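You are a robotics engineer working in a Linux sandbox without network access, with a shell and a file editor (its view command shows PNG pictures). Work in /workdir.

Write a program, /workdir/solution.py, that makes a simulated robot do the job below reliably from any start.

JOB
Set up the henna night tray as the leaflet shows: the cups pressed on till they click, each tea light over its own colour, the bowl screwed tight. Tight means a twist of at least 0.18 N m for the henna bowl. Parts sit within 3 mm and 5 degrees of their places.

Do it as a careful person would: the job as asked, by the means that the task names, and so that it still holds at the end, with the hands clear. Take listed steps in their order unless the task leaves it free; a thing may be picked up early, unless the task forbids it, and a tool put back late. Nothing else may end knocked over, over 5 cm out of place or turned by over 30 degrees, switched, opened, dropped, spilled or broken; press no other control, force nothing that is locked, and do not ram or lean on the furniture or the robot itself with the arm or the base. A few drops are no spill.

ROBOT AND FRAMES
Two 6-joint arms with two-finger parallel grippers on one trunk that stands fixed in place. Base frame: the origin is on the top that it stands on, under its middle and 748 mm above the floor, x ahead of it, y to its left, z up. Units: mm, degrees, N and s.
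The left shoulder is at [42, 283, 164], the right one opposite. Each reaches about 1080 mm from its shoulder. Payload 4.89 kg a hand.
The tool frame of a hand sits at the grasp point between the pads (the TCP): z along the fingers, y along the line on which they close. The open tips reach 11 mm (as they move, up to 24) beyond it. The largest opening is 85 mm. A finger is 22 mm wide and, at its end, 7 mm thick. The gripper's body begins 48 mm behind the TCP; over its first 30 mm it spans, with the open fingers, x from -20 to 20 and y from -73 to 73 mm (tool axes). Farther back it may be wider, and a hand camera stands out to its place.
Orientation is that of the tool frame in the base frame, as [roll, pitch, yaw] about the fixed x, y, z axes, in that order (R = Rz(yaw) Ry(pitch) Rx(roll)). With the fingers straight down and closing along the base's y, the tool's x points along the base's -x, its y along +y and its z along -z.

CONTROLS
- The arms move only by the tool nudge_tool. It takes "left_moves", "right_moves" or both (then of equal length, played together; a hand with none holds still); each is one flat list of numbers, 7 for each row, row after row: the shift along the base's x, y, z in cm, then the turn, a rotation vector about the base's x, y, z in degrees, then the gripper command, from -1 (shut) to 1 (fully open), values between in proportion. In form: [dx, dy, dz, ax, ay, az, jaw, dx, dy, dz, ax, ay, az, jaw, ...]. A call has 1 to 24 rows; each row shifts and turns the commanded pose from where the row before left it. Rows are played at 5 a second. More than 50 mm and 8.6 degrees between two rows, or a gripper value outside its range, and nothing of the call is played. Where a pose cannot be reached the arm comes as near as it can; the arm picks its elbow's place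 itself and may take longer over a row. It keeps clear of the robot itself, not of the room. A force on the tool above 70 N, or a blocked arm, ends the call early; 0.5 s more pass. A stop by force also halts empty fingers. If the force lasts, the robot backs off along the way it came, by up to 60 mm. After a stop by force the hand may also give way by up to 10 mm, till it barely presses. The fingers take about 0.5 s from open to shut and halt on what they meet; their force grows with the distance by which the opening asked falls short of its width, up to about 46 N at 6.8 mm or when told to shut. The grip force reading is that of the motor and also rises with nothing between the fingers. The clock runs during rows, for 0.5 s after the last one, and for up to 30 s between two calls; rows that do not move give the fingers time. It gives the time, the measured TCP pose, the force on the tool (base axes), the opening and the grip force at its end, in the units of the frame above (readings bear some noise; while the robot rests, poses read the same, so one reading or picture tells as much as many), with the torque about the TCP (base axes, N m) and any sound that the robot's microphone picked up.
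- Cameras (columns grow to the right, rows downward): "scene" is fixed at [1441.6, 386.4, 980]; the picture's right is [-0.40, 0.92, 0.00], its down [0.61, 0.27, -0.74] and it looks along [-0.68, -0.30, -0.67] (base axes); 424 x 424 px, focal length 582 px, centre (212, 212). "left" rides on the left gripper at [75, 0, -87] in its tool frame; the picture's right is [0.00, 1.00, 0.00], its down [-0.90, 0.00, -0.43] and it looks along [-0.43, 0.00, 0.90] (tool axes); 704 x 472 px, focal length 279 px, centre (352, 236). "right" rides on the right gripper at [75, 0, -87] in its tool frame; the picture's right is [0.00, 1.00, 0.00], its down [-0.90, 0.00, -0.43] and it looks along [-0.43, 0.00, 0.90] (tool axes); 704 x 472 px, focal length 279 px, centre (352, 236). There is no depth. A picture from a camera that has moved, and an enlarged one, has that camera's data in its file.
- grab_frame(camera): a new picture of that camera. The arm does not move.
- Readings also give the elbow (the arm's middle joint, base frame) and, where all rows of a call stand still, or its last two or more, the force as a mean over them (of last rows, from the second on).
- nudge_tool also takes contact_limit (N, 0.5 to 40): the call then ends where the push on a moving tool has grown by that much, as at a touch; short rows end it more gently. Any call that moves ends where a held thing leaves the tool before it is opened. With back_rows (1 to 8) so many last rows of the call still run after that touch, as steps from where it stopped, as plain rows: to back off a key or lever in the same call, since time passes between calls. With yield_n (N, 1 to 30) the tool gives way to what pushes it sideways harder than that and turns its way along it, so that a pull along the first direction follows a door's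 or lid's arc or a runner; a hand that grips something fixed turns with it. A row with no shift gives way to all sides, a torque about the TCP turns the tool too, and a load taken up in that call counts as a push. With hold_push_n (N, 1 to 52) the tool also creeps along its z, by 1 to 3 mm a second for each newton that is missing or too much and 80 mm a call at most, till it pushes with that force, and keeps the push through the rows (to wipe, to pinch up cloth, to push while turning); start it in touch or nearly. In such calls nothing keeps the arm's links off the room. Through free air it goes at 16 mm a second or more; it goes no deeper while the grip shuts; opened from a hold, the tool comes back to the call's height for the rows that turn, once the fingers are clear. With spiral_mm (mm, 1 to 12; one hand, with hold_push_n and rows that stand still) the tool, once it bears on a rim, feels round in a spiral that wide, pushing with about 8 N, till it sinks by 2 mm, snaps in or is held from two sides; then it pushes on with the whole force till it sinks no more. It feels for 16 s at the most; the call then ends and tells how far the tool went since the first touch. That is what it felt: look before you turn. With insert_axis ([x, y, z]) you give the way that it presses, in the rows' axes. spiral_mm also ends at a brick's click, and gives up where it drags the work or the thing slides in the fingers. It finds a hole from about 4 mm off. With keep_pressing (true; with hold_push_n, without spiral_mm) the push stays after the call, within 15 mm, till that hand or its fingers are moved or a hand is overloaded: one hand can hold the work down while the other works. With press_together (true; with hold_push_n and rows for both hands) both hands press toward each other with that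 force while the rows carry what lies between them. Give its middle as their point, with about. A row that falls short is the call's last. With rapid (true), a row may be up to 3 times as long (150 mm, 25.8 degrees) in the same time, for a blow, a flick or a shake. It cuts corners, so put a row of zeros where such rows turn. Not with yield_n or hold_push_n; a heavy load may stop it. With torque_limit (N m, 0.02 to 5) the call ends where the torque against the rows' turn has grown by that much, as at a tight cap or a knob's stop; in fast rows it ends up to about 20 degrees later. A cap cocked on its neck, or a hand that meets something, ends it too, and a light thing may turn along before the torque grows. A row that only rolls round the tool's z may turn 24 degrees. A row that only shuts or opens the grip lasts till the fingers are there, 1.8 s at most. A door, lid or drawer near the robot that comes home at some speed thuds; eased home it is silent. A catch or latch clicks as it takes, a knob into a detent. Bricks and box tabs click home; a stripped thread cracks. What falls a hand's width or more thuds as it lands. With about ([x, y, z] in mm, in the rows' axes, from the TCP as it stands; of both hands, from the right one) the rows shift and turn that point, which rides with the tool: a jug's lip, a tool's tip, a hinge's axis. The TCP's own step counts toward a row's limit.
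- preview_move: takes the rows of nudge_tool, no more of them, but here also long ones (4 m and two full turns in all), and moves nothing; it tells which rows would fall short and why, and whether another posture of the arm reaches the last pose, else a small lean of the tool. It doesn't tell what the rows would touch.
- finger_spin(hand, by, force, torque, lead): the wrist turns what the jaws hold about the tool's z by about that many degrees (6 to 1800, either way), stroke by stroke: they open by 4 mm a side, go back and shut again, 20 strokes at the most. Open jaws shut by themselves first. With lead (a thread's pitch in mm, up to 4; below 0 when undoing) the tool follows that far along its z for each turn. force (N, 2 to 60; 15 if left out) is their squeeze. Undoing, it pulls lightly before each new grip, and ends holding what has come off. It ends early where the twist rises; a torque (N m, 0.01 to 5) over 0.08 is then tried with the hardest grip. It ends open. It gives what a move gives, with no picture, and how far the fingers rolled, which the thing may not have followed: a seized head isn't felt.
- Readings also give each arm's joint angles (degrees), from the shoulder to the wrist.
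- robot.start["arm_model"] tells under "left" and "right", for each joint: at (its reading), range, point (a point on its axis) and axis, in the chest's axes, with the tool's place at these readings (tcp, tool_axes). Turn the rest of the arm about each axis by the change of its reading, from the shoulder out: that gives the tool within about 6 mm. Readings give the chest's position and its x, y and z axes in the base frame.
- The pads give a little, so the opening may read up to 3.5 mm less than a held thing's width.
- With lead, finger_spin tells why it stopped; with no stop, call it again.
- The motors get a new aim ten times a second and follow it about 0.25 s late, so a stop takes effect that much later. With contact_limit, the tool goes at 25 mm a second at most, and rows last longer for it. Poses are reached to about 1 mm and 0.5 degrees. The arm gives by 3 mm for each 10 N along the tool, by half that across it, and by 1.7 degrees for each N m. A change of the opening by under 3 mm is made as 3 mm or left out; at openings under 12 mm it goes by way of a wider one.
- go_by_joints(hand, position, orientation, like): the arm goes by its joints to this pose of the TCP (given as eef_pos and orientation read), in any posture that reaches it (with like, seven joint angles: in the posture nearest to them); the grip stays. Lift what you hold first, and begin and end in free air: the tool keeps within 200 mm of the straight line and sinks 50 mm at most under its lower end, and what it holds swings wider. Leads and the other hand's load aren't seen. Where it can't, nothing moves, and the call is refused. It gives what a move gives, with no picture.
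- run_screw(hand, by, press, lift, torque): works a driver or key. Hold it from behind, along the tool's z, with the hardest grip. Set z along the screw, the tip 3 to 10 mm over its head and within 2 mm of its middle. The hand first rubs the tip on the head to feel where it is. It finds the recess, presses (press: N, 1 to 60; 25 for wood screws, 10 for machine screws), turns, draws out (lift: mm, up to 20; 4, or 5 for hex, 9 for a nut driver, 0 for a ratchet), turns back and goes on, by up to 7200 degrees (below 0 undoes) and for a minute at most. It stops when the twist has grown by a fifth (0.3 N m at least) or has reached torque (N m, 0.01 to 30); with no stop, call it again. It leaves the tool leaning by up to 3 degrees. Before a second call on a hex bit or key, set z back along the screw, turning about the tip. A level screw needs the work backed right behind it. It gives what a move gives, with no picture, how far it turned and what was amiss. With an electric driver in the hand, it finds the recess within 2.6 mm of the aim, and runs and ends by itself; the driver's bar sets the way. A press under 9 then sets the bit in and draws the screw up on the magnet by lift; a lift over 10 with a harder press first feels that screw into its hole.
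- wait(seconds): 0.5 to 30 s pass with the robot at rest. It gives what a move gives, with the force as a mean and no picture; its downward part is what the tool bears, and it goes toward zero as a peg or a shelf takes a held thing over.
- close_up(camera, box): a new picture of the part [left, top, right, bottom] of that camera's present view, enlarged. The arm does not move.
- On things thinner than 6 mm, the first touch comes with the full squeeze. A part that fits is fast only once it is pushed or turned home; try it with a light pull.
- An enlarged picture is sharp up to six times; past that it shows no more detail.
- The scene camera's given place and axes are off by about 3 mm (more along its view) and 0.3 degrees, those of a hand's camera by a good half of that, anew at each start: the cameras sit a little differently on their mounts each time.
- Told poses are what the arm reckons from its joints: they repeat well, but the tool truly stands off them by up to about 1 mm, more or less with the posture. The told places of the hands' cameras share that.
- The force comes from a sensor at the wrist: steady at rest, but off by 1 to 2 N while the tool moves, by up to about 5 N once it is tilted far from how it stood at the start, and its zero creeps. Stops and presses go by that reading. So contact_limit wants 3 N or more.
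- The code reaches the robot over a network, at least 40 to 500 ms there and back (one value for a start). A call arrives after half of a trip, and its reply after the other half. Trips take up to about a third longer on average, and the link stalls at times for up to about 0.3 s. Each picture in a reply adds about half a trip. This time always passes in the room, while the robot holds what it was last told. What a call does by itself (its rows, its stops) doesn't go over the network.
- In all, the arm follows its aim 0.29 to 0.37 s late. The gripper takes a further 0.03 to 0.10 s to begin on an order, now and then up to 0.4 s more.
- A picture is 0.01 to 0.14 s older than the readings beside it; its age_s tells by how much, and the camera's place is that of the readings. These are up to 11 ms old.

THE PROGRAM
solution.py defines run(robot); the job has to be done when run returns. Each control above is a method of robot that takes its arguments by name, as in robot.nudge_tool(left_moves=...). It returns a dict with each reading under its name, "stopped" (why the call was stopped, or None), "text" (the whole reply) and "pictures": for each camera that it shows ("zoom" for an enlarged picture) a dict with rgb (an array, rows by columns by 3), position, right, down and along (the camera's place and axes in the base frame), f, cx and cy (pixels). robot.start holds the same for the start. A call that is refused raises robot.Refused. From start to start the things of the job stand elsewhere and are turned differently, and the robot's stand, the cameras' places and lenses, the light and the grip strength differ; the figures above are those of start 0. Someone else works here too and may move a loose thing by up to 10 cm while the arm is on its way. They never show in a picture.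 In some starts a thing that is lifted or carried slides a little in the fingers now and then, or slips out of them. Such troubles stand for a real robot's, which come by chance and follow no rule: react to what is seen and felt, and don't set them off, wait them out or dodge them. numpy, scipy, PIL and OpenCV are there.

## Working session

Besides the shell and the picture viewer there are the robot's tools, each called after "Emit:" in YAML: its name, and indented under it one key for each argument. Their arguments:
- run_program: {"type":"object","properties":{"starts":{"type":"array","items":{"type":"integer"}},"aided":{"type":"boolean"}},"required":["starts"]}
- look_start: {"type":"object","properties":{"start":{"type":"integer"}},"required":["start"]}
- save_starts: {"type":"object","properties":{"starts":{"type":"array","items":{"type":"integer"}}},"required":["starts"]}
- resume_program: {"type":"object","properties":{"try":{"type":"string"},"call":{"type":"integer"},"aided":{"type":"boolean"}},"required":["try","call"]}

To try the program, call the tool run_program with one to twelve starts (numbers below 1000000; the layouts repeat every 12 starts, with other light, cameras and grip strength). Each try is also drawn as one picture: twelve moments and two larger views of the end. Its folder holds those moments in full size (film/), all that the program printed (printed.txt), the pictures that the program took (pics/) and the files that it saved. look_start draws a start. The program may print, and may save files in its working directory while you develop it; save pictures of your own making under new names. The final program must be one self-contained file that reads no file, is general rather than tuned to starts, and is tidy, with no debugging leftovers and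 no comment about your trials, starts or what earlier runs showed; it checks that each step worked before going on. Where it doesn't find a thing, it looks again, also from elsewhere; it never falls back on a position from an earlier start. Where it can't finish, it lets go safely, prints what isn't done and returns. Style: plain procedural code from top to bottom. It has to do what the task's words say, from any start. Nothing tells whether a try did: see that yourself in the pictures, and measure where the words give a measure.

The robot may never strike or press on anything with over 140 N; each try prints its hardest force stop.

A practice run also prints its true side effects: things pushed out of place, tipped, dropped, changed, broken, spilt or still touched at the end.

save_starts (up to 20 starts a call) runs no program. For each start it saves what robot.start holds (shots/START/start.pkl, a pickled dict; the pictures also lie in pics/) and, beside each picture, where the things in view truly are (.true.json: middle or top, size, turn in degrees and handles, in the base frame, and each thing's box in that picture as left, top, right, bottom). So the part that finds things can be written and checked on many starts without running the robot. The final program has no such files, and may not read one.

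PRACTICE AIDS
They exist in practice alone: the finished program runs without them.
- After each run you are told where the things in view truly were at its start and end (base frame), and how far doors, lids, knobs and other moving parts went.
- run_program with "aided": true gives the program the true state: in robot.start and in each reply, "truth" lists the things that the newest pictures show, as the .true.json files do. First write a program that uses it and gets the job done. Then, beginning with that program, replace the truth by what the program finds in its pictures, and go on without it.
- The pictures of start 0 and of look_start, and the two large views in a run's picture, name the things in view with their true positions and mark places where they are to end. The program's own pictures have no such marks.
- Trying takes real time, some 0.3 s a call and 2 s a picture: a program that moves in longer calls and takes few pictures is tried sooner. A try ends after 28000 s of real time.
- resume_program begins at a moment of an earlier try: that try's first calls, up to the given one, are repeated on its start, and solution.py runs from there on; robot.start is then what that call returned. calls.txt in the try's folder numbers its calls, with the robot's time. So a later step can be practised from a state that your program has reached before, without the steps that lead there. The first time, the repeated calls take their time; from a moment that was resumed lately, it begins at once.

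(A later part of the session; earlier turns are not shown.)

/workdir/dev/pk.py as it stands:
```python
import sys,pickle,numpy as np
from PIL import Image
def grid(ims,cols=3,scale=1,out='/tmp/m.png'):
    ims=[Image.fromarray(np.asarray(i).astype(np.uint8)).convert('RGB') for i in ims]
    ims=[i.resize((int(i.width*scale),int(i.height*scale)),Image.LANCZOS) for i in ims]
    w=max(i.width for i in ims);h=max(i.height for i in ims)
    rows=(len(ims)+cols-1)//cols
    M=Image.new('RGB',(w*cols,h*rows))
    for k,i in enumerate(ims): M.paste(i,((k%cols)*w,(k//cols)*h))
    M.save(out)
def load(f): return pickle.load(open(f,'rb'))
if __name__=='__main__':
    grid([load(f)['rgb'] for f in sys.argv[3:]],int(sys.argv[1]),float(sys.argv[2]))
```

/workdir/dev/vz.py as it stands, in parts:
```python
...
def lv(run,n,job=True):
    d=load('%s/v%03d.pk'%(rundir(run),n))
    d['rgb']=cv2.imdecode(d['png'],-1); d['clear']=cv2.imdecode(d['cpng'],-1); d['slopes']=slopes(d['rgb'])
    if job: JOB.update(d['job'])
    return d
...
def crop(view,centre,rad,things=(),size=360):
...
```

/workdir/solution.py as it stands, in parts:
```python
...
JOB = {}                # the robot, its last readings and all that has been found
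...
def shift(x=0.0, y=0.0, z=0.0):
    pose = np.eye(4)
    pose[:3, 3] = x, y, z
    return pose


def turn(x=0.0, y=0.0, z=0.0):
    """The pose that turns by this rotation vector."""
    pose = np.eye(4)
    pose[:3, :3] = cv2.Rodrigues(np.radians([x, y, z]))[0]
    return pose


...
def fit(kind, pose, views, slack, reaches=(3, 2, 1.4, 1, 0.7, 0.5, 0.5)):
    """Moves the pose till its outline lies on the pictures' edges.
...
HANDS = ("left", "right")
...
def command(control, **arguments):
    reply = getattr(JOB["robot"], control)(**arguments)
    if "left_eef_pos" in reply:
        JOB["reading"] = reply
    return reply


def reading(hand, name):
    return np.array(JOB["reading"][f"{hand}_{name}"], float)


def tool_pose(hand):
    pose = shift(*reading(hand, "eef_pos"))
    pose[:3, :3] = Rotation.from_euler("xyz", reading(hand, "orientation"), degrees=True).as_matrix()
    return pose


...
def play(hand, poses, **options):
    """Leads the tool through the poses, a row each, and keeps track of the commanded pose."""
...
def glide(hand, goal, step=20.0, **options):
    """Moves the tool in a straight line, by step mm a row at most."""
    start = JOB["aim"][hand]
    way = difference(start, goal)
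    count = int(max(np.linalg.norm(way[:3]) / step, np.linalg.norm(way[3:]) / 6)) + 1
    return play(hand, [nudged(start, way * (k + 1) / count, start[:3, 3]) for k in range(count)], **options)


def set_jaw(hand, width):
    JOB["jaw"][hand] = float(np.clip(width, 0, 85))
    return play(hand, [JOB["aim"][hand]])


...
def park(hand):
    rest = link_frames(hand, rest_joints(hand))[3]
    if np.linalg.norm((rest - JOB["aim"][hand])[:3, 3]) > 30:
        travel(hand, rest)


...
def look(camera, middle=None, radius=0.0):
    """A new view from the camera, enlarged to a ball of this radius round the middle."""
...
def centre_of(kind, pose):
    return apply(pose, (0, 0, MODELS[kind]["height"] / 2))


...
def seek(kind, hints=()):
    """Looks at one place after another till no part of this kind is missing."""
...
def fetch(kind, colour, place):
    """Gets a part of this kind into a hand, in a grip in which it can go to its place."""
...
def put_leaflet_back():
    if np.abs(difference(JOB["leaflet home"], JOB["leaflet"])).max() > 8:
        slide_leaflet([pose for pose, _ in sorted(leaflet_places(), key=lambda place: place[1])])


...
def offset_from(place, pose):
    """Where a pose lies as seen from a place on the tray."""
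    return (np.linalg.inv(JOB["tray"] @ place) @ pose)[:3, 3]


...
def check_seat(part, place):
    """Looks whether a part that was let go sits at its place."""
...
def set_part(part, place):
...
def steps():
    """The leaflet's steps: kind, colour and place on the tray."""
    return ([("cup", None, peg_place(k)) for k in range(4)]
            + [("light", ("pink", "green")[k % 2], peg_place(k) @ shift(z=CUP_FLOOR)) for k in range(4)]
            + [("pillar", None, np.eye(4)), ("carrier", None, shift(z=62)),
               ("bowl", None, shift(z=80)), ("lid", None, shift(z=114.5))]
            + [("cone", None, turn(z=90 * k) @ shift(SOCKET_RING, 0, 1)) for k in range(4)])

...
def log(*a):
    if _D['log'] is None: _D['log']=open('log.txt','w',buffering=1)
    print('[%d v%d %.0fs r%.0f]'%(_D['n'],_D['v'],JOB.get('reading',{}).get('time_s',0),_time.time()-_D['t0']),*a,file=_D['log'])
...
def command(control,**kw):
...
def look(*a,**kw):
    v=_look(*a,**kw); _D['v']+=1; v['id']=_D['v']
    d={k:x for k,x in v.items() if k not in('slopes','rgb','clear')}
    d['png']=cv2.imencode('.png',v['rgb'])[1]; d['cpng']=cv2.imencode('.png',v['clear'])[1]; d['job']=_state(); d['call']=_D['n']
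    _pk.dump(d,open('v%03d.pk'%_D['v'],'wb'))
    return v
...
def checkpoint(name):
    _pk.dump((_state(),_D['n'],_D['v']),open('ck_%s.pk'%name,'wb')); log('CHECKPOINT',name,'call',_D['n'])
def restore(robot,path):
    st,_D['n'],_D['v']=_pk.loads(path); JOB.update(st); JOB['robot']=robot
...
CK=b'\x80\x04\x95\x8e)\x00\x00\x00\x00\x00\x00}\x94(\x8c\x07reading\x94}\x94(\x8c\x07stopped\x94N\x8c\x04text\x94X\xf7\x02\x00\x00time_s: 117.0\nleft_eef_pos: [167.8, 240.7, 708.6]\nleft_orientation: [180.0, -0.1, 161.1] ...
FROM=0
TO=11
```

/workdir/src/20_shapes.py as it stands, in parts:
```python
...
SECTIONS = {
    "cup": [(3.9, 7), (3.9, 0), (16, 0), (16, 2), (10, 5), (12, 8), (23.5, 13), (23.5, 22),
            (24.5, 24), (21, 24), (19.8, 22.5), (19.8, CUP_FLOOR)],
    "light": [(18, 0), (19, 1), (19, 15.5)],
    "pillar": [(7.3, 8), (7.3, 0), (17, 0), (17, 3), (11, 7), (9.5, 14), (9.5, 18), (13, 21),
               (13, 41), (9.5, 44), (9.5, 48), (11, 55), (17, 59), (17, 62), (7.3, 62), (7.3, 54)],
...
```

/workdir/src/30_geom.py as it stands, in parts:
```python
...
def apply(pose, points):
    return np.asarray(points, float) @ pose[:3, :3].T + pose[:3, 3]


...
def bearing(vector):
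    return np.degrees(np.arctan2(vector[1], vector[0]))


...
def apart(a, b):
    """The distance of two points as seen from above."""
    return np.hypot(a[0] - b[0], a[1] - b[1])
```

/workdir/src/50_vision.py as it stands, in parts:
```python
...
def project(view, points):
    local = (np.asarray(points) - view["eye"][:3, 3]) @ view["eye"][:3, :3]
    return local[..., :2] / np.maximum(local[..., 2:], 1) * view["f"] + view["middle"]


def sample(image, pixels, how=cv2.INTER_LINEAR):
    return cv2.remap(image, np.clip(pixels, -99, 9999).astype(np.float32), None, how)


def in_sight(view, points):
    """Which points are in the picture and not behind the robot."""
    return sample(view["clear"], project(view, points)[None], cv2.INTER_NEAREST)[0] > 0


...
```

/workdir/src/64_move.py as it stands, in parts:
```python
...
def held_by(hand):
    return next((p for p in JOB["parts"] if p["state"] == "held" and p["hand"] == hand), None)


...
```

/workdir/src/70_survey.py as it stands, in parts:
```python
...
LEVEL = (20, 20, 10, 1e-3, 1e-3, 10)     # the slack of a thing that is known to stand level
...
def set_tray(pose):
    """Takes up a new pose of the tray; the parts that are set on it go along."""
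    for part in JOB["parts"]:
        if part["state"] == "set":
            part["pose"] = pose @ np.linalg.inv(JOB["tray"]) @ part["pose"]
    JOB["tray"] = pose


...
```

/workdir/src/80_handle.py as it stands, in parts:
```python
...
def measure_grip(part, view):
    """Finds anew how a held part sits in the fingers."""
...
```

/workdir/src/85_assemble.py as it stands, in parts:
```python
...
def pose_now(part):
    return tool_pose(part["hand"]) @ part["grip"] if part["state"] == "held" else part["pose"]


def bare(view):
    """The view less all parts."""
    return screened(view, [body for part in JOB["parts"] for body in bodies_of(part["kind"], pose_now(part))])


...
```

```bash
cd /workdir && cat > /tmp/e.py <<'E'
def run(robot):
    restore(robot,CK); JOB['reading']=robot.start; h='left'; JOB['aim'][h]=tool_pose(h); JOB['jaw'][h]=0
    for k in range(4):
        r=command("finger_spin", hand=h, by=360, force=25, torque=0.25, lead=2.5)
        log({k:v for k,v in r.items() if not k.startswith(('right','chest','text','pict','truth'))})
        JOB['aim'][h]=tool_pose(h); JOB['jaw'][h]=float(reading(h,'width'))
        part=[p for p in JOB['parts'] if p['kind']=='bowl'][0]
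        v=look(h,centre_of('bowl',part['pose']),60); pose,b=fit('bowl',part['pose'],[v],(5,5,5,2,2,3),(6,4,3,2,1,.7,.5,.5)); log(offset_from(shift(z=80),pose),b)
        if r.get('fingers rolled',360)<350: break
    set_jaw(h,0)
    for k in range(8):
        play(h,[JOB['aim'][h]@turn(z=1.0)]+[JOB['aim'][h]@turn(z=1.0)]*2)
    set_jaw(h,73)
    glide(h,shift(z=40)@JOB['aim'][h],12)
    check_seat(part,shift(z=80))
    for i,(kind,colour,place) in enumerate(steps()[11:],11):
        seek(kind); part=fetch(kind,colour,place); set_part(part,place)
        command('wait',seconds=0.5); checkpoint(str(i+1))
    put_leaflet_back()
    for h in HANDS: park(h)
E
./rs 12 15 11 0 11 /tmp/e.py; sed -i 's/^    restore(robot,CK); JOB\[.reading.\]=robot.start; h=/    restore(robot,CK); _D["n"]=257; JOB["reading"]=robot.start; h=/' solution.py; wc -l runs/012_start15/calls.txt; tail -6 runs/012_start15/calls.txt
```

```text
runs/012_start15 call 262
1788 solution.py
262 runs/012_start15/calls.txt
257 489.6 s nudge_tool
258 555.3 s finger_spin
259 556.2 s nudge_tool
260 557.8 s nudge_tool
261 557.8 s close_up
262 559.0 s wait
```

Emit:
resume_program:
  try: "012_start15"
  call: 257

```text
start 15: the program ran to its end; ended at 923 s after 138 calls; force stops 0; side effects: none; picture: runs/013_start15/film.png
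truly, at the start (base frame, mm): henna tray middle [484.0, 24.0, 40.0], turned 90.0 degrees; turned pillar middle [479.0, 399.0, 32.0], turned 88.0 degrees; cone carrier middle [545.0, 281.0, 10.0], turned 118.0 degrees; domed lid middle [583.0, -172.0, 20.0], turned -76.0 degrees; bridal henna cone middle [394.0, 247.0, 61.0], turned 88.0 degrees; tea light middle [535.0, -251.0, 9.0], turned -89.0 degrees; bridal henna cone middle [396.0, 297.0, 61.0], turned 88.0 degrees; tea light middle [603.0, -357.0, 9.0], turned 46.0 degrees; bridal henna cone middle [397.0, 347.0, 61.0], turned 88.0 degrees; tea light middle [592.0, -280.0, 9.0], turned -33.0 degrees; bridal henna cone middle [399.0, 397.0, 61.0], turned 88.0 degrees; tea light middle [459.0, -182.0, 9.0], turned 88.0 degrees; henna bowl middle [604.0, 389.0, 21.0], turned -2.0 degrees; candle cup middle [376.0, -335.0, 13.0], turned -2.0 degrees; candle cup middle [364.0, -259.0, 13.0], turned -120.0 degrees; candle cup middle [341.0, -183.0, 13.0], turned 84.0 degrees
truly, at the end (base frame, mm): henna tray middle [482.0, 27.0, 40.0], turned 90.0 degrees; turned pillar middle [482.0, 27.0, 29.0], turned 37.0 degrees; cone carrier middle [482.0, 28.0, 69.0], turned 90.0 degrees; domed lid middle [483.0, 27.0, 131.0], turned -61.0 degrees; bridal henna cone middle [483.0, -23.0, 58.0], turned 88.0 degrees; tea light middle [550.0, -42.0, 23.0], turned -134.0 degrees; bridal henna cone middle [532.0, 27.0, 58.0], turned -152.0 degrees; tea light middle [412.0, -41.0, 24.0], turned 0.0 degrees; bridal henna cone middle [482.0, 81.0, 58.0], turned 87.0 degrees; tea light middle [413.0, 97.0, 23.0], turned 11.0 degrees; bridal henna cone middle [431.0, 27.0, 58.0], turned 136.0 degrees; tea light middle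 [552.0, 97.0, 23.0], turned 88.0 degrees; henna bowl middle [482.0, 27.0, 98.0], turned -49.0 degrees; candle cup middle [413.0, 97.0, 11.0], turned 132.0 degrees; candle cup middle [552.0, 96.0, 11.0], turned -136.0 degrees; candle cup middle [551.0, -43.0, 11.0], turned -176.0 degrees
```

```bash
cd /workdir && ./lg 13 15 257 276 700; ./lg 13 15 277 320 190; ./lg 13 15 321 999 190| grep -E "SEAT|LOWER|heard|measure|!!|hold_push"
```

```text
[258 v76]    . finger l 0 {by: 360,force: 25,torque: 0.25,lead: 2.5} [483.3,25.5,125.2] [-179.5,0.5,150.0] F [-0.4,-0.2,1.3] Mz -0.01 w 68.4 0.2 [fingers rolled: 360.0,strokes: 4]
[258 v76] {stopped: None,time_s: 522.5,left_eef_pos: [483.3,25.5,125.2],left_orientation: [-179.5,0.5,150.0],left_contact_force: [-0.4,-0.2,1.3],left_mean force: [-0.33,-0.15,1.08],left_moment: [0.06,-0.05,-0.01],left_width: 68.4,left_finger_force: 0.2,left_joint angles: [29.4,17.2,0.0,104.1,121.8,89.5,-0.7],left_elbow: [166.1,352.0,570.1],fingers rolled: 360.0,strokes: 4}
[259 v77] [-0.75  0.31  2.42] 0.8651162790697674
[260 v77]    . finger l 0 {by: 360,force: 25,torque: 0.25,lead: 2.5} [483.0,25.4,124.2] [-179.8,0.4,149.8] F [-0.6,-0.5,1.3] Mz -0.02 w 67.9 0.1 [fingers rolled: 360.0,strokes: 4]
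[260 v77] {stopped: None,time_s: 554.3,left_eef_pos: [483.0,25.4,124.2],left_orientation: [-179.8,0.4,149.8],left_contact_force: [-0.6,-0.5,1.3],left_mean force: [-0.39,-0.57,1.27],left_moment: [0.11,-0.07,-0.02],left_width: 67.9,left_finger_force: 0.1,left_joint angles: [29.5,17.3,0.0,104.2,121.9,89.8,-0.7],left_elbow: [166.1,352.0,570.1],fingers rolled: 360.0,strokes: 4}
[261 v78] [-1.11 -0.    1.23] 0.8930232558139535
[262 v78]    . finger l 0 {by: 360,force: 25,torque: 0.25,lead: 2.5} [482.4,25.8,123.2] [-179.6,0.3,150.0] F [-0.8,-0.6,0.6] Mz -0.01 w 67.9 0.1 [fingers rolled: 360.0,strokes: 4]
[262 v78] {stopped: None,time_s: 585.5,left_eef_pos: [482.4,25.8,123.2],left_orientation: [-179.6,0.3,150.0],left_contact_force: [-0.8,-0.6,0.6],left_mean force: [-0.82,-0.44,0.59],left_moment: [0.11,-0.11,-0.01],left_width: 67.9,left_finger_force: 0.1,left_joint angles: [29.4,17.3,0.0,104.2,121.8,89.6,-0.6],left_elbow: [167.0,352.0,570.0],fingers rolled: 360.0,strokes: 4}
[263 v79] [-1.42 -0.75  0.34] 0.9069767441860465
[264 v79]    . finger l 0 {by: 360,force: 25,torque: 0.25,lead: 2.5} [481.8,26.3,122.6] [-179.6,0.3,150.4] F [0.0,0.5,1.0] Mz 0.0 w 67.9 0.0 [fingers rolled: 360.0,strokes: 4]
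[264 v79] {stopped: None,time_s: 616.6,left_eef_pos: [481.8,26.3,122.6],left_orientation: [-179.6,0.3,150.4],left_contact_force: [0.0,0.5,1.0],left_mean force: [-0.06,0.44,1.03],left_moment: [-0.04,0.02,0.0],left_width: 67.9,left_finger_force: 0.0,left_joint angles: [29.5,17.2,0.0,104.5,122.0,89.6,-0.1],left_elbow: [166.0,352.0,570.0],fingers rolled: 360.0,strokes: 4}
[265 v80] [-1.53 -1.36 -0.8 ] 0.8883720930232558
[266 v80]  l 1  [481.7,26.3,122.8] [-179.7,0.3,150.4] F [-0.9,-1.8,0.8] Mz -0.04 w 54.0 41.3 
[267 v80]  l 3  [481.7,26.3,122.8] [-179.7,0.3,149.4] F [-1.2,-1.7,1.1] Mz -0.07 w 54.0 41.0 
[268 v80]  l 3  [481.7,26.3,122.8] [-179.7,0.3,148.4] F [0.0,0.8,0.4] Mz -0.01 w 54.0 41.7 
[269 v80]  l 3  [481.7,26.3,122.7] [-179.8,0.3,147.4] F [-0.9,-0.3,1.5] Mz -0.08 w 54.0 41.2 
[270 v80]  l 3  [481.7,26.3,122.7] [-179.8,0.4,146.4] F [0.5,1.2,1.0] Mz 0.0 w 54.0 41.3 
[271 v80]  l 3  [481.7,26.3,122.7] [-179.9,0.4,145.4] F [0.1,2.6,1.6] Mz 0.08 w 54.0 41.5 
[272 v80]  l 3  [481.7,26.3,122.7] [-179.9,0.4,144.4] F [-0.3,-1.0,1.0] Mz -0.01 w 54.0 41.5 
[273 v80]  l 3  [481.7,26.3,122.6] [-179.9,0.4,143.4] F [-1.1,-1.3,1.6] Mz -0.06 w 54.0 41.9 
[274 v80]  l 3  [481.7,26.3,122.6] [-179.9,0.4,142.4] F [-1.0,-1.6,1.1] Mz -0.11 w 54.0 41.0 
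[275 v80]  l 1  [481.7,26.3,122.6] [-179.9,0.4,142.4] F [-0.6,0.0,1.0] Mz -0.01 w 73.2 0.0 
[276 v80]  l 4  [482.0,25.7,162.5] [-179.9,0.4,142.4] F [-0.7,-0.8,0.3] Mz -0.01 w 73.2 0.0 
[277 v81] = measure_tray (v81) -> None borne 0.89 [481.2,26.1,-1.6] t0.0/32 y-90.7
[277 v81] SEAT bowl [-0.02  0.1  -0.62] 0.07683557221704175 0.8009478672985783
[277 v81] > seek (lid)
[277 v81] = choose_grasp (lid,[0.0,0.0,114.5] t0.0/0 y0.0) -> (right,[-0.0,-0.0,47.5] t180.0/90 y-165.0,None)  
[277 v81] > pick (lid,right,[-0.0,-0.0,47.5] t180.0/90 y-165.0)
[278 v81]  l 19  [165.7,239.4,709.2] [-179.9,0.1,160.2] F [0.9,-0.4,0.5] Mz -0.01 w 73.2 0.1 
[279 v81]  r 20  [582.2,-171.7,94.9] [179.9,-0.1,-164.8] F [0.6,0.7,0.1] Mz 0.03 w 32.9 0.1 
[280 v82] = measure (lid,right) -> 0.93 borne 0.99 
[281 v82]  r 10 {cl: 5.0} [584.0,-171.8,48.9] [179.9,-0.2,-165.4] F [0.2,0.5,-0.3] Mz -0.01 w 32.9 0.1 
[282 v83] = measure (lid,right) -> 0.40 borne 0.82 
[283 v83]  r 1  [583.9,-171.8,48.9] [179.9,-0.2,-165.4] F [-0.2,0.2,0.2] Mz 0.0 w 14.9 42.2 
[284 v83]  r 2  [583.8,-172.0,62.7] [179.9,-0.2,-165.4] F [0.5,0.3,-1.1] Mz 0.0 w 14.9 41.9 
[284 v83] > set_part (lid,[0.0,0.0,114.5] t0.0/0 y0.0)
[284 v83] > line_up (lid,[0.0,0.0,114.5] t0.0/0 y0.0)
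[285 v83]  r 14  [481.6,27.4,180.5] [-179.9,0.0,-150.7] F [0.5,0.4,-1.1] Mz 0.02 w 14.9 41.7 
[286 v84] = measure_tray (v84) -> None borne 0.89 [481.5,26.2,-1.0] t0.0/32 y-90.7
[286 v84] = measure_grip (lid,v84) -> None borne 0.75 [1.3,-0.3,47.2] t178.7/30 y-165.2
[287 v84]  r 3  [483.0,27.8,170.9] [179.5,-1.0,-150.7] F [0.3,0.2,-0.7] Mz 0.03 w 14.9 41.8 
[287 v84] = line_up (lid,[0.0,0.0,114.5] t0.0/0 y0.0) -> [0.0,0.0,114.5] t0.0/0 y105.0  
[288 v84]  r 2 {cl: 5.0} [483.9,27.1,164.0] [179.5,-1.0,-150.7] F [0.3,0.3,-0.9] Mz 0.03 w 14.9 41.8 
[289 v84]  r 5 {cl: 5.0} [483.4,27.1,160.0] [179.5,-1.0,-150.7] F [0.3,0.4,0.0] Mz 0.02 w 14.9 41.7 [row 5 (right hand): TOUCH]
[289 v84] LOWER [ 0.01 -0.02 -0.64]
[289 v84] > let_go (right,set)
[290 v84]  r 1  [483.4,27.1,160.0] [179.5,-1.0,-150.7] F [0.6,0.1,0.0] Mz 0.03 w 32.4 0.1 
[291 v84]  r 4  [483.3,26.9,200.0] [179.5,-1.0,-150.7] F [0.5,0.8,-0.7] Mz 0.01 w 32.4 0.1 
[292 v85] = measure_tray (v85) -> None borne 0.89 [481.7,26.3,-1.0] t0.0/32 y-90.6
[292 v85] SEAT lid [ 0.47 -0.12 -0.31] 0.4481588882942117 0.9051094890510949
[293 v85]    . wait r 0 {seconds: 0.5} [483.3,26.8,200.0] [179.5,-1.0,-150.7] F [0.5,0.7,-0.7] Mz 0.02 w 32.4 0.0 
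[293 v85] CHECKPOINT 12 call 293
[293 v85] > seek (cone)
[293 v85] = choose_grasp (cone,[52.0,0.0,1.0] t0.0/0 y0.0) -> (right,[0.0,-0.0,118.7] t180.0/90 y-90.0,None)  
[293 v85] > pick (cone,right,[0.0,-0.0,118.7] t180.0/90 y-90.0)
[294 v85]  r 11  [392.3,247.3,167.0] [-179.1,-0.2,-90.2] F [0.3,0.5,0.3] Mz 0.02 w 41.5 0.1 
[295 v86] = measure (cone,right) -> 2.80 borne 0.82 
[296 v86]  r 9 {cl: 5.0} [393.6,246.7,124.3] [-179.9,-1.0,-90.2] F [0.4,0.1,-0.4] Mz 0.03 w 41.5 0.0 
[297 v87] = measure (cone,right) -> 3.38 borne 0.85 
[298 v87]  r 1 {cl: 5.0} [393.6,242.8,126.4] [179.9,1.6,-90.2] F [0.7,0.3,-0.3] Mz 0.02 w 41.5 0.1 
[299 v88] = measure (cone,right) -> 0.40 borne 0.86 
[300 v88]  r 1  [393.8,242.8,126.7] [179.5,1.9,-90.3] F [0.7,0.4,-0.1] Mz 0.01 w 22.8 20.4 
[301 v88]  r 6  [393.9,243.0,198.0] [179.5,1.9,-90.3] F [0.5,0.4,-0.7] Mz 0.02 w 22.8 19.8 
[301 v88] > set_part (cone,[52.0,0.0,1.0] t0.0/0 y0.0)
[301 v88] > line_up (cone,[52.0,0.0,1.0] t0.0/0 y0.0)
[302 v88]  r 21  [481.8,-25.6,199.9] [-179.9,0.0,-90.9] F [0.4,0.7,-0.3] Mz 0.02 w 22.8 19.8 
[303 v89] = measure_tray (v89) -> None borne 0.90 [481.6,26.5,-1.0] t0.0/32 y-90.6
[303 v89] = measure_grip (cone,v89) -> None borne 0.81 [-1.3,0.0,118.9] t179.0/1 y-90.2
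[304 v89]  r 3  [481.1,-25.3,190.2] [-180.0,-0.8,-90.9] F [0.5,-0.1,-0.7] Mz 0.03 w 22.8 20.0 
[304 v89] = line_up (cone,[52.0,0.0,1.0] t0.0/0 y0.0) -> [52.0,0.0,1.0] t0.0/0 y90.0  
[305 v89]  r 18 {cl: 5.0} [481.3,-25.3,123.7] [-180.0,-0.8,-90.9] F [0.3,0.5,0.4] Mz 0.02 w 22.8 20.1 [row 18 (right hand): TOUCH]
[305 v89] LOWER [ 0.2  -0.2   4.82]
[306 v89]  r 3 {hold_push_n: 8,spiral_mm: 1.5,insert_axis: [0,0,-1]} [480.8,-25.3,122.6] [-179.6,-1.0,-90.7] F [1.7,0.2,5.7] Mz 0.01 w 22.8 19.4 [the right tool went since the first touch: [
[307 v89]  r 1 {cl: 5.0} [481.2,-25.5,122.6] [-179.9,-0.8,-90.7] F [1.1,0.0,8.2] Mz 0.01 w 22.8 18.9 
[308 v89]  r 5 {cl: 5.0} [480.9,-25.3,122.5] [-179.8,-0.7,-90.7] F [2.0,1.5,0.1] Mz 0.01 w 22.8 19.1 [row 4 (right hand): TOUCH]
[308 v89] LOWER [0.22 0.01 3.62]
[309 v89]  r 3 {hold_push_n: 8,spiral_mm: 2.5,insert_axis: [0,0,-1]} [479.1,-25.3,119.3] [179.9,-1.1,-91.7] F [1.7,-0.4,8.6] Mz 0.01 w 22.3 18.4 [the right tool went since the first touch: [
[310 v89]  r 1 {cl: 5.0} [480.1,-25.4,119.2] [179.6,-1.1,-90.2] F [-0.6,0.3,3.9] Mz 0.01 w 22.3 18.2 
[311 v89]  r 3 {cl: 5.0} [480.8,-24.6,119.1] [179.9,-0.8,-90.5] F [1.3,0.8,0.0] Mz 0.0 w 22.3 18.1 [row 3 (right hand): TOUCH]
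[311 v89] LOWER [-0.51  0.5   0.22]
[311 v89] > let_go (right,set)
[312 v89]  r 1  [480.2,-24.9,119.1] [179.9,-0.8,-90.5] F [0.7,0.1,-0.4] Mz 0.01 w 41.3 0.0 
[313 v89]  r 4  [479.8,-25.2,159.0] [-180.0,-0.8,-90.5] F [0.1,0.5,-0.7] Mz 0.0 w 41.3 0.1 
[314 v90] = measure_tray (v90) -> None borne 0.90 [481.9,27.8,-0.8] t0.0/31 y-90.6
[314 v90] SEAT cone [ 1.11 -1.42  0.61] 1.4897325660822296 0.38308457711442784
[315 v90]    . wait r 0 {seconds: 0.5} [480.0,-25.1,159.1] [179.9,-0.8,-90.5] F [0.3,0.4,-0.7] Mz 0.0 w 41.3 0.1 
[315 v90] CHECKPOINT 13 call 315
[315 v90] > seek (cone)
[315 v90] = choose_grasp (cone,[0.0,52.0,1.0] t0.0/0 y90.0) -> (left,[-0.0,-0.0,118.7] t180.0/90 y-120.0,None)  
[315 v90] > pick (cone,left,[-0.0,-0.0,118.7] t180.0/90 y-120.0)
[316 v90]  r 19  [164.1,-240.0,709.2] [-179.9,0.1,-159.8] F [0.5,0.2,-0.9] Mz -0.01 w 41.3 0.0 
[317 v90]  l 17  [393.3,295.7,166.2] [-178.6,1.1,-120.0] F [-0.7,0.1,0.9] Mz 0.0 w 41.3 0.1 
[318 v91] = measure (cone,left) -> 2.63 borne 0.79 
[319 v91]  l 9 {cl: 5.0} [394.7,295.4,123.2] [-179.8,-0.9,-120.0] F [-0.7,0.4,0.6] Mz 0.01 w 41.3 0.1 
[320 v92] = measure (cone,left) -> 2.69 borne 0.79 
[322 v93] = measure (cone,left) -> 1.25 borne 0.83 
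[324 v94] = measure (cone,left) -> 0.16 borne 0.80 
[329 v95] = measure_tray (v95) -> None borne 0.87 [481.3,27.5,-1.0] t0.0/32 y-90.7
[329 v95] = measure_grip (cone,v95) -> None borne 0.80 [-0.8,0.2,118.7] t179.9/-137 y-119.9
[332 v95] LOWER [-1.37 -0.34  4.33]
[333 v95]  l 3 {hold_push_n: 8,spiral_mm: 1.5,insert_axis: [0,0,-1]} [534.2,27.0,122.5] [179.8,-0.1,-0.3] F [-0.7,-1.5,9.5] Mz 0.0 w 22.8 20.0 [the left tool went since the first touch: [-0.
[335 v95] LOWER [0.28 0.14 3.63]
[336 v95]  l 3 {hold_push_n: 8,spiral_mm: 2.5,insert_axis: [0,0,-1]} [533.9,28.9,119.3] [-180.0,0.5,-1.9] F [-1.3,-1.7,9.1] Mz 0.01 w 22.8 19.2 [the left tool went since the first touch: [-0
[338 v95] LOWER [ 1.46 -1.26  0.83]
[341 v96] = measure_tray (v96) -> None borne 0.87 [479.0,28.0,-1.2] t0.0/32 y-90.7
[341 v96] SEAT cone [ 0.7   2.22 -0.18] 1.062108737664609 0.35678391959798994
[344 v97] = measure (cone,left) -> 1.79 borne 0.82 
[346 v98] = measure (cone,left) -> 1.49 borne 0.78 
[348 v99] = measure (cone,left) -> 1.09 borne 0.75 
[352 v100] = measure_tray (v100) -> None borne 0.89 [479.1,27.6,-1.2] t0.0/32 y-90.7
[352 v100] = measure_grip (cone,v100) -> None borne 0.63 [1.6,-0.6,119.3] t179.0/174 y90.1
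[355 v100] LOWER [-0.31  1.04 -3.14]
[358 v101] = measure_tray (v101) -> None borne 0.90 [479.1,27.6,-1.2] t0.0/31 y-90.7
[358 v101] SEAT cone [ 0.57  0.32 -0.07] 0.5681651169287667 0.325
[361 v102] = measure (cone,left) -> 2.90 borne 0.75 
[363 v103] = measure (cone,left) -> 2.30 borne 0.83 
[365 v104] = measure (cone,left) -> 0.27 borne 0.78 
[369 v105] = measure_tray (v105) -> None borne 0.92 [479.2,27.6,-1.4] t0.0/31 y-90.7
[369 v105] = measure_grip (cone,v105) -> None borne 0.73 [-0.0,-0.4,117.9] t179.3/28 y134.9
[371 v105] LOWER [-0.7   0.54  4.36]
[372 v105]  l 3 {hold_push_n: 8,spiral_mm: 1.5,insert_axis: [0,0,-1]} [427.8,29.2,120.9] [-179.9,-0.7,179.9] F [-1.4,-2.2,9.9] Mz 0.0 w 22.1 20.0 [the left tool went since the first touch: [
[374 v105] LOWER [0.04 0.55 3.56]
[375 v105]  l 3 {hold_push_n: 8,spiral_mm: 2.5,insert_axis: [0,0,-1]} [428.8,29.6,118.4] [179.8,-1.0,177.7] F [-1.3,-1.9,7.7] Mz 0.01 w 22.1 19.6 [the left tool went since the first touch: [
[377 v105] LOWER [1.38 0.2  0.86]
[380 v106] = measure_tray (v106) -> None borne 0.91 [481.5,27.1,-1.5] t0.0/30 y-90.6
[380 v106] SEAT cone [ 0.23 -0.94  0.36] 0.1613945088699702 0.5025125628140703
[385 v108] = measure_leaflet (right) -> 1.56 borne 0.69 
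[394 v110] = measure_leaflet (right) -> 1.72 borne 0.76 
```

View /workdir/runs/013_start15/film.png

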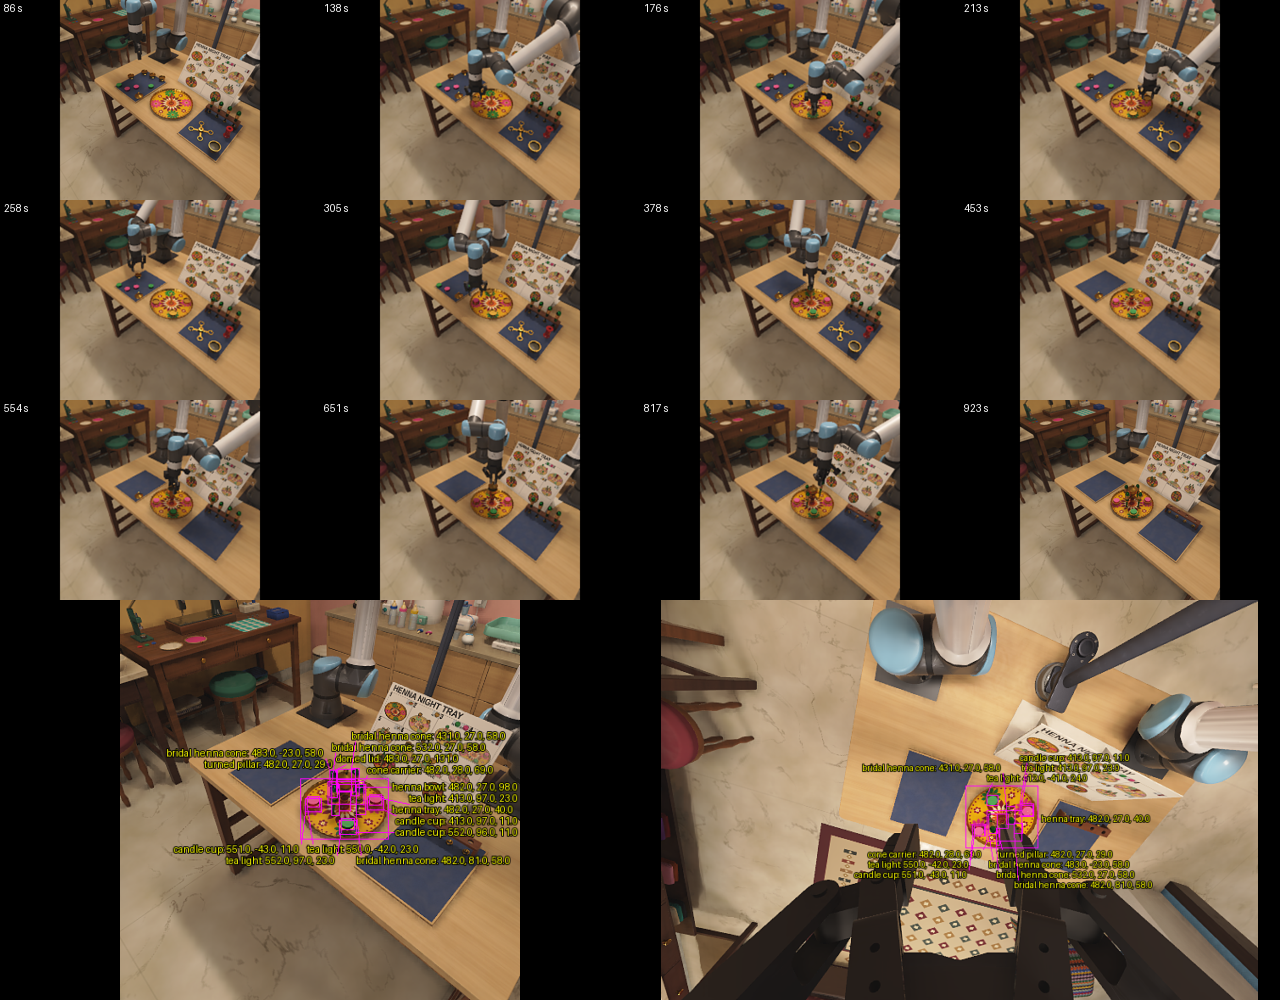

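```bash
cd /workdir && cat > /tmp/t1.py <<'E'
from vz import *
ims=[]
for n in (89,95,100):
    v=lv(13,n); h=v['camera']; p=held_by(h); measure_grip(p,v); pose=pose_now(p)
    set_tray(fit('tray',JOB['tray'],[bare(v)],LEVEL)[0])
    ims.append(crop(v,apply(pose,(0,0,62)),38,[('cone',pose)],500))
for n in (88,90,96):
    v=lv(13,n); h=v['camera']
    p=min((p for p in JOB['parts'] if p['kind']=='cone'),key=lambda p:apart(pose_now(p)[:3,3],tool_pose(h)[:3,3]))
    pose,b=fit('cone head',p['pose'],[v],(2,2,2,2,2,3))
    ims.append(crop(v,apply(pose,(0,0,62)),38,[('cone head',pose)],500))
grid(ims,3)
E
./py /tmp/t1.py
```

```text
(no output)
```

View /tmp/m.png

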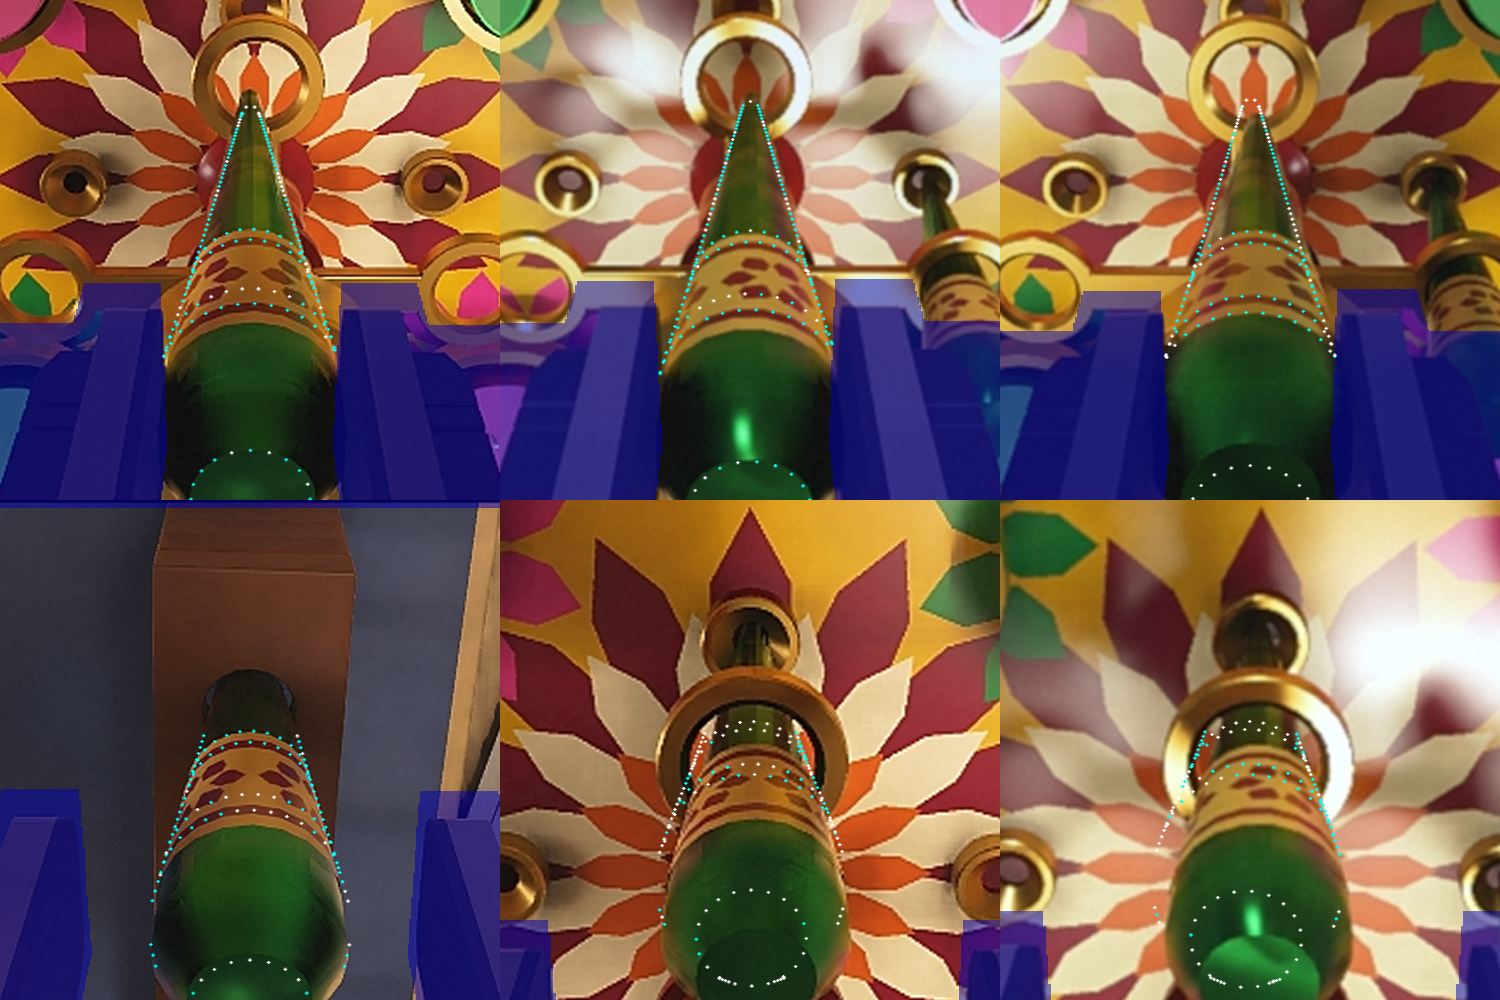

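```bash
cd /workdir && cat > /tmp/t1.py <<'E'
from vz import *
ims=[]
T={86:(394,247),87:(394,247),91:(395.7,297),92:(395.7,297),97:(397.4,347),98:(397.4,347),102:(399,397),103:(399,397)}
for n,(x,y) in T.items():
    v=lv(13,n); h=v['camera']; eye=v['eye'][:3,3]
    pose=shift(x,y,JOB['table']+8)@turn(z=bearing(eye-(x,y,0)))
    zs=np.arange(122,55,-.1); an=np.radians(np.arange(-90,90,1.))
    r=np.interp(zs,*np.array(SECTIONS['cone']).T[::-1])
    P=np.dstack([r[:,None]*np.cos(an),r[:,None]*np.sin(an),zs[:,None]+0*an])
    im=sample(v['rgb'],project(v,apply(pose,P)),cv2.INTER_CUBIC)
    im=np.uint8(255*(im/255.)**.6)
    for z in range(60,122,2):
        cv2.line(im,(0,int((122-z)*10)),(14 if z%10==0 else 6,int((122-z)*10)),(255,255,255))
    cv2.putText(im,str(n),(60,650),0,.7,(255,255,255))
    ims.append(im); print(n,apply(np.linalg.inv(pose),eye))
grid(ims,8)
E
./py /tmp/t1.py
```

```text
86 [ 76.31   0.   255.67]
87 [ 75.52   0.   214.39]
91 [ 78.4    0.   250.05]
92 [ 74.43   0.   209.65]
97 [ 72.87   0.   252.36]
98 [ 71.48   0.   207.34]
102 [ 74.44  -0.   251.57]
103 [ 74.5    0.   209.37]
```

View /tmp/m.png

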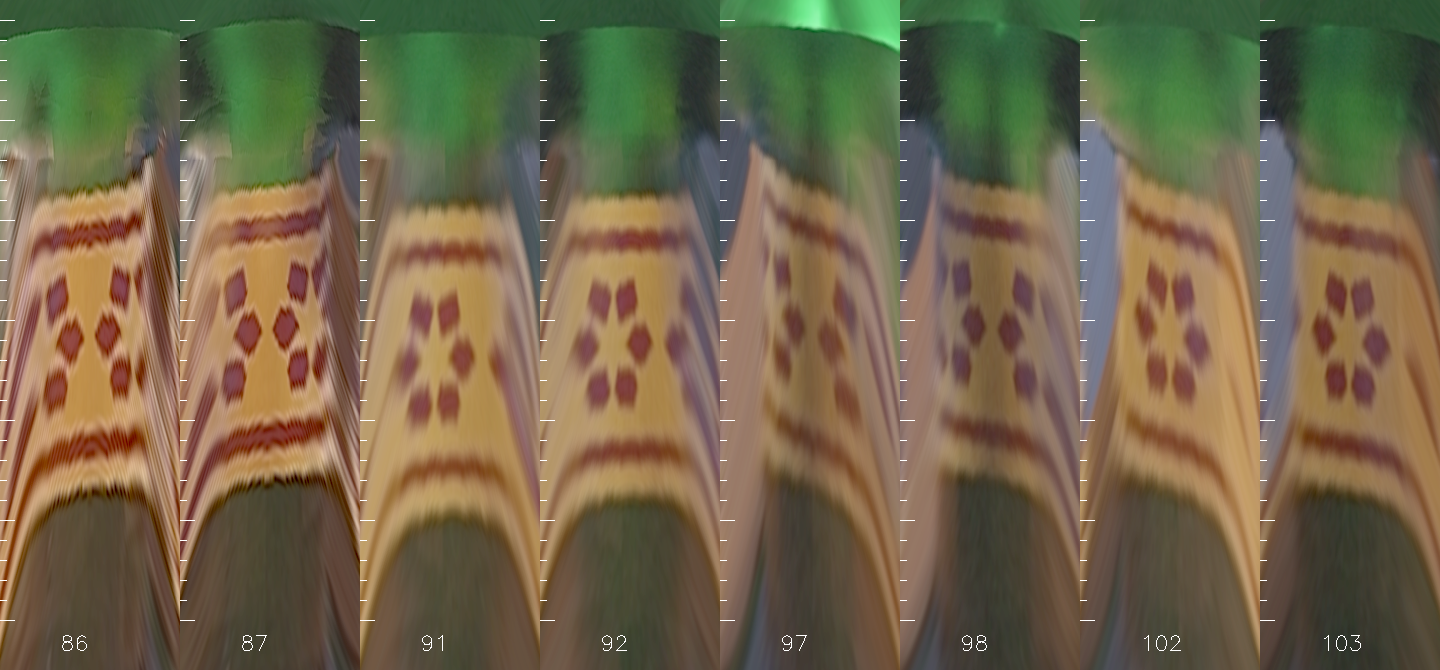

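```bash
cd /workdir && cat > /tmp/t1.py <<'E'
from vz import *
T={86:(394,247),87:(394,247),88:(394,247),91:(395.7,297),92:(395.7,297),97:(397.4,347),98:(397.4,347),102:(399,397),103:(399,397)}
C=sorted(set(T.values())); obs=[]
for n,(x,y) in T.items():
    v=lv(13,n); eye=v['eye'][:3,3]; z0=JOB['table']+8
    pose=shift(x,y,z0)@turn(z=bearing(eye-(x,y,0)))
    zs=np.arange(122,45,-.05); an=np.radians(np.arange(-54,55,3.))
    r=np.interp(zs,*np.array(SECTIONS['cone']).T[::-1])
    P=apply(pose,np.dstack([r[:,None]*np.cos(an),r[:,None]*np.sin(an),zs[:,None]+0*an]))
    im=cv2.GaussianBlur(sample(v['rgb'].astype(np.float32),project(v,P),cv2.INTER_CUBIC),(1,31),6)
    for j in range(len(an)):
        R,G,B=im[:,j].T; d=np.gradient(R)
        m=(zs<108)&(zs>98); a=np.argmax(np.where(m,d+.002*(zs-100)*abs(d[m]).max()*30,-9))
        m=(zs<77)&(zs>60); cand=np.where(m&(d<.6*d[m].min())&(d<=np.roll(d,1))&(d<np.roll(d,-1)))[0]
        if not len(cand): continue
        b=cand[-1]; L=b-a
        s1=a+int(.06*L)+np.argmin(G[a+int(.06*L):a+int(.22*L)]); s2=b-int(.22*L)+np.argmin(G[b-int(.22*L):b-int(.06*L)])
        for k,i in enumerate((a,s1,s2,b)): obs.append((C.index((x,y)),k,*eye,*(P[i,j]-eye)))
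    # top disc
    for t in np.radians(np.arange(0,360,10)):
        rr=np.arange(5.5,8.5,.03); Q=apply(pose,np.c_[rr*np.cos(t),rr*np.sin(t),119.5+0*rr])
        if not in_sight(v,Q).all(): continue
        s=sample(v['slopes'],project(v,Q)[None],cv2.INTER_CUBIC)[0]; i=np.argmax(s[:,0]+s[:,2]); obs.append((C.index((x,y)),4,*eye,*(Q[i]-eye)))
O=np.array(obs); c=O[:,0].astype(int); k=O[:,1].astype(int)
def res(p):
    xy=p[:8].reshape(4,2); rz=p[8:].reshape(5,2)
    t=(rz[k,1]+1.0-O[:,4])/O[:,7]; q=O[:,2:4]+t[:,None]*O[:,5:7]-np.array(C)[c]-xy[c]
    return np.r_[np.hypot(*q.T)-rz[k,0],p[:8]*.3]
s=least_squares(res,np.r_[np.zeros(8),11.5,103,11,99,9,79,9,75,7,120],loss='cauchy',f_scale=.08)
print(s.x[:8].reshape(4,2),s.x[8:].reshape(5,2),np.median(abs(s.fun)),z0)
pickle.dump({n:np.array(xy)+s.x[:8].reshape(4,2)[C.index(xy)] for n,xy in T.items()},open('/tmp/cxy.pk','wb'))
E
./py /tmp/t1.py
```

```text
[[-0.26 -0.53]
 [-0.61 -0.96]
 [-0.55  0.41]
 [-0.89  0.24]] [[ 11.31 103.64]
 [ 10.92  99.39]
 [  9.18  79.66]
 [  8.94  75.99]
 [  6.9  121.49]] 0.09164291755531995 1.0505366254533417
```

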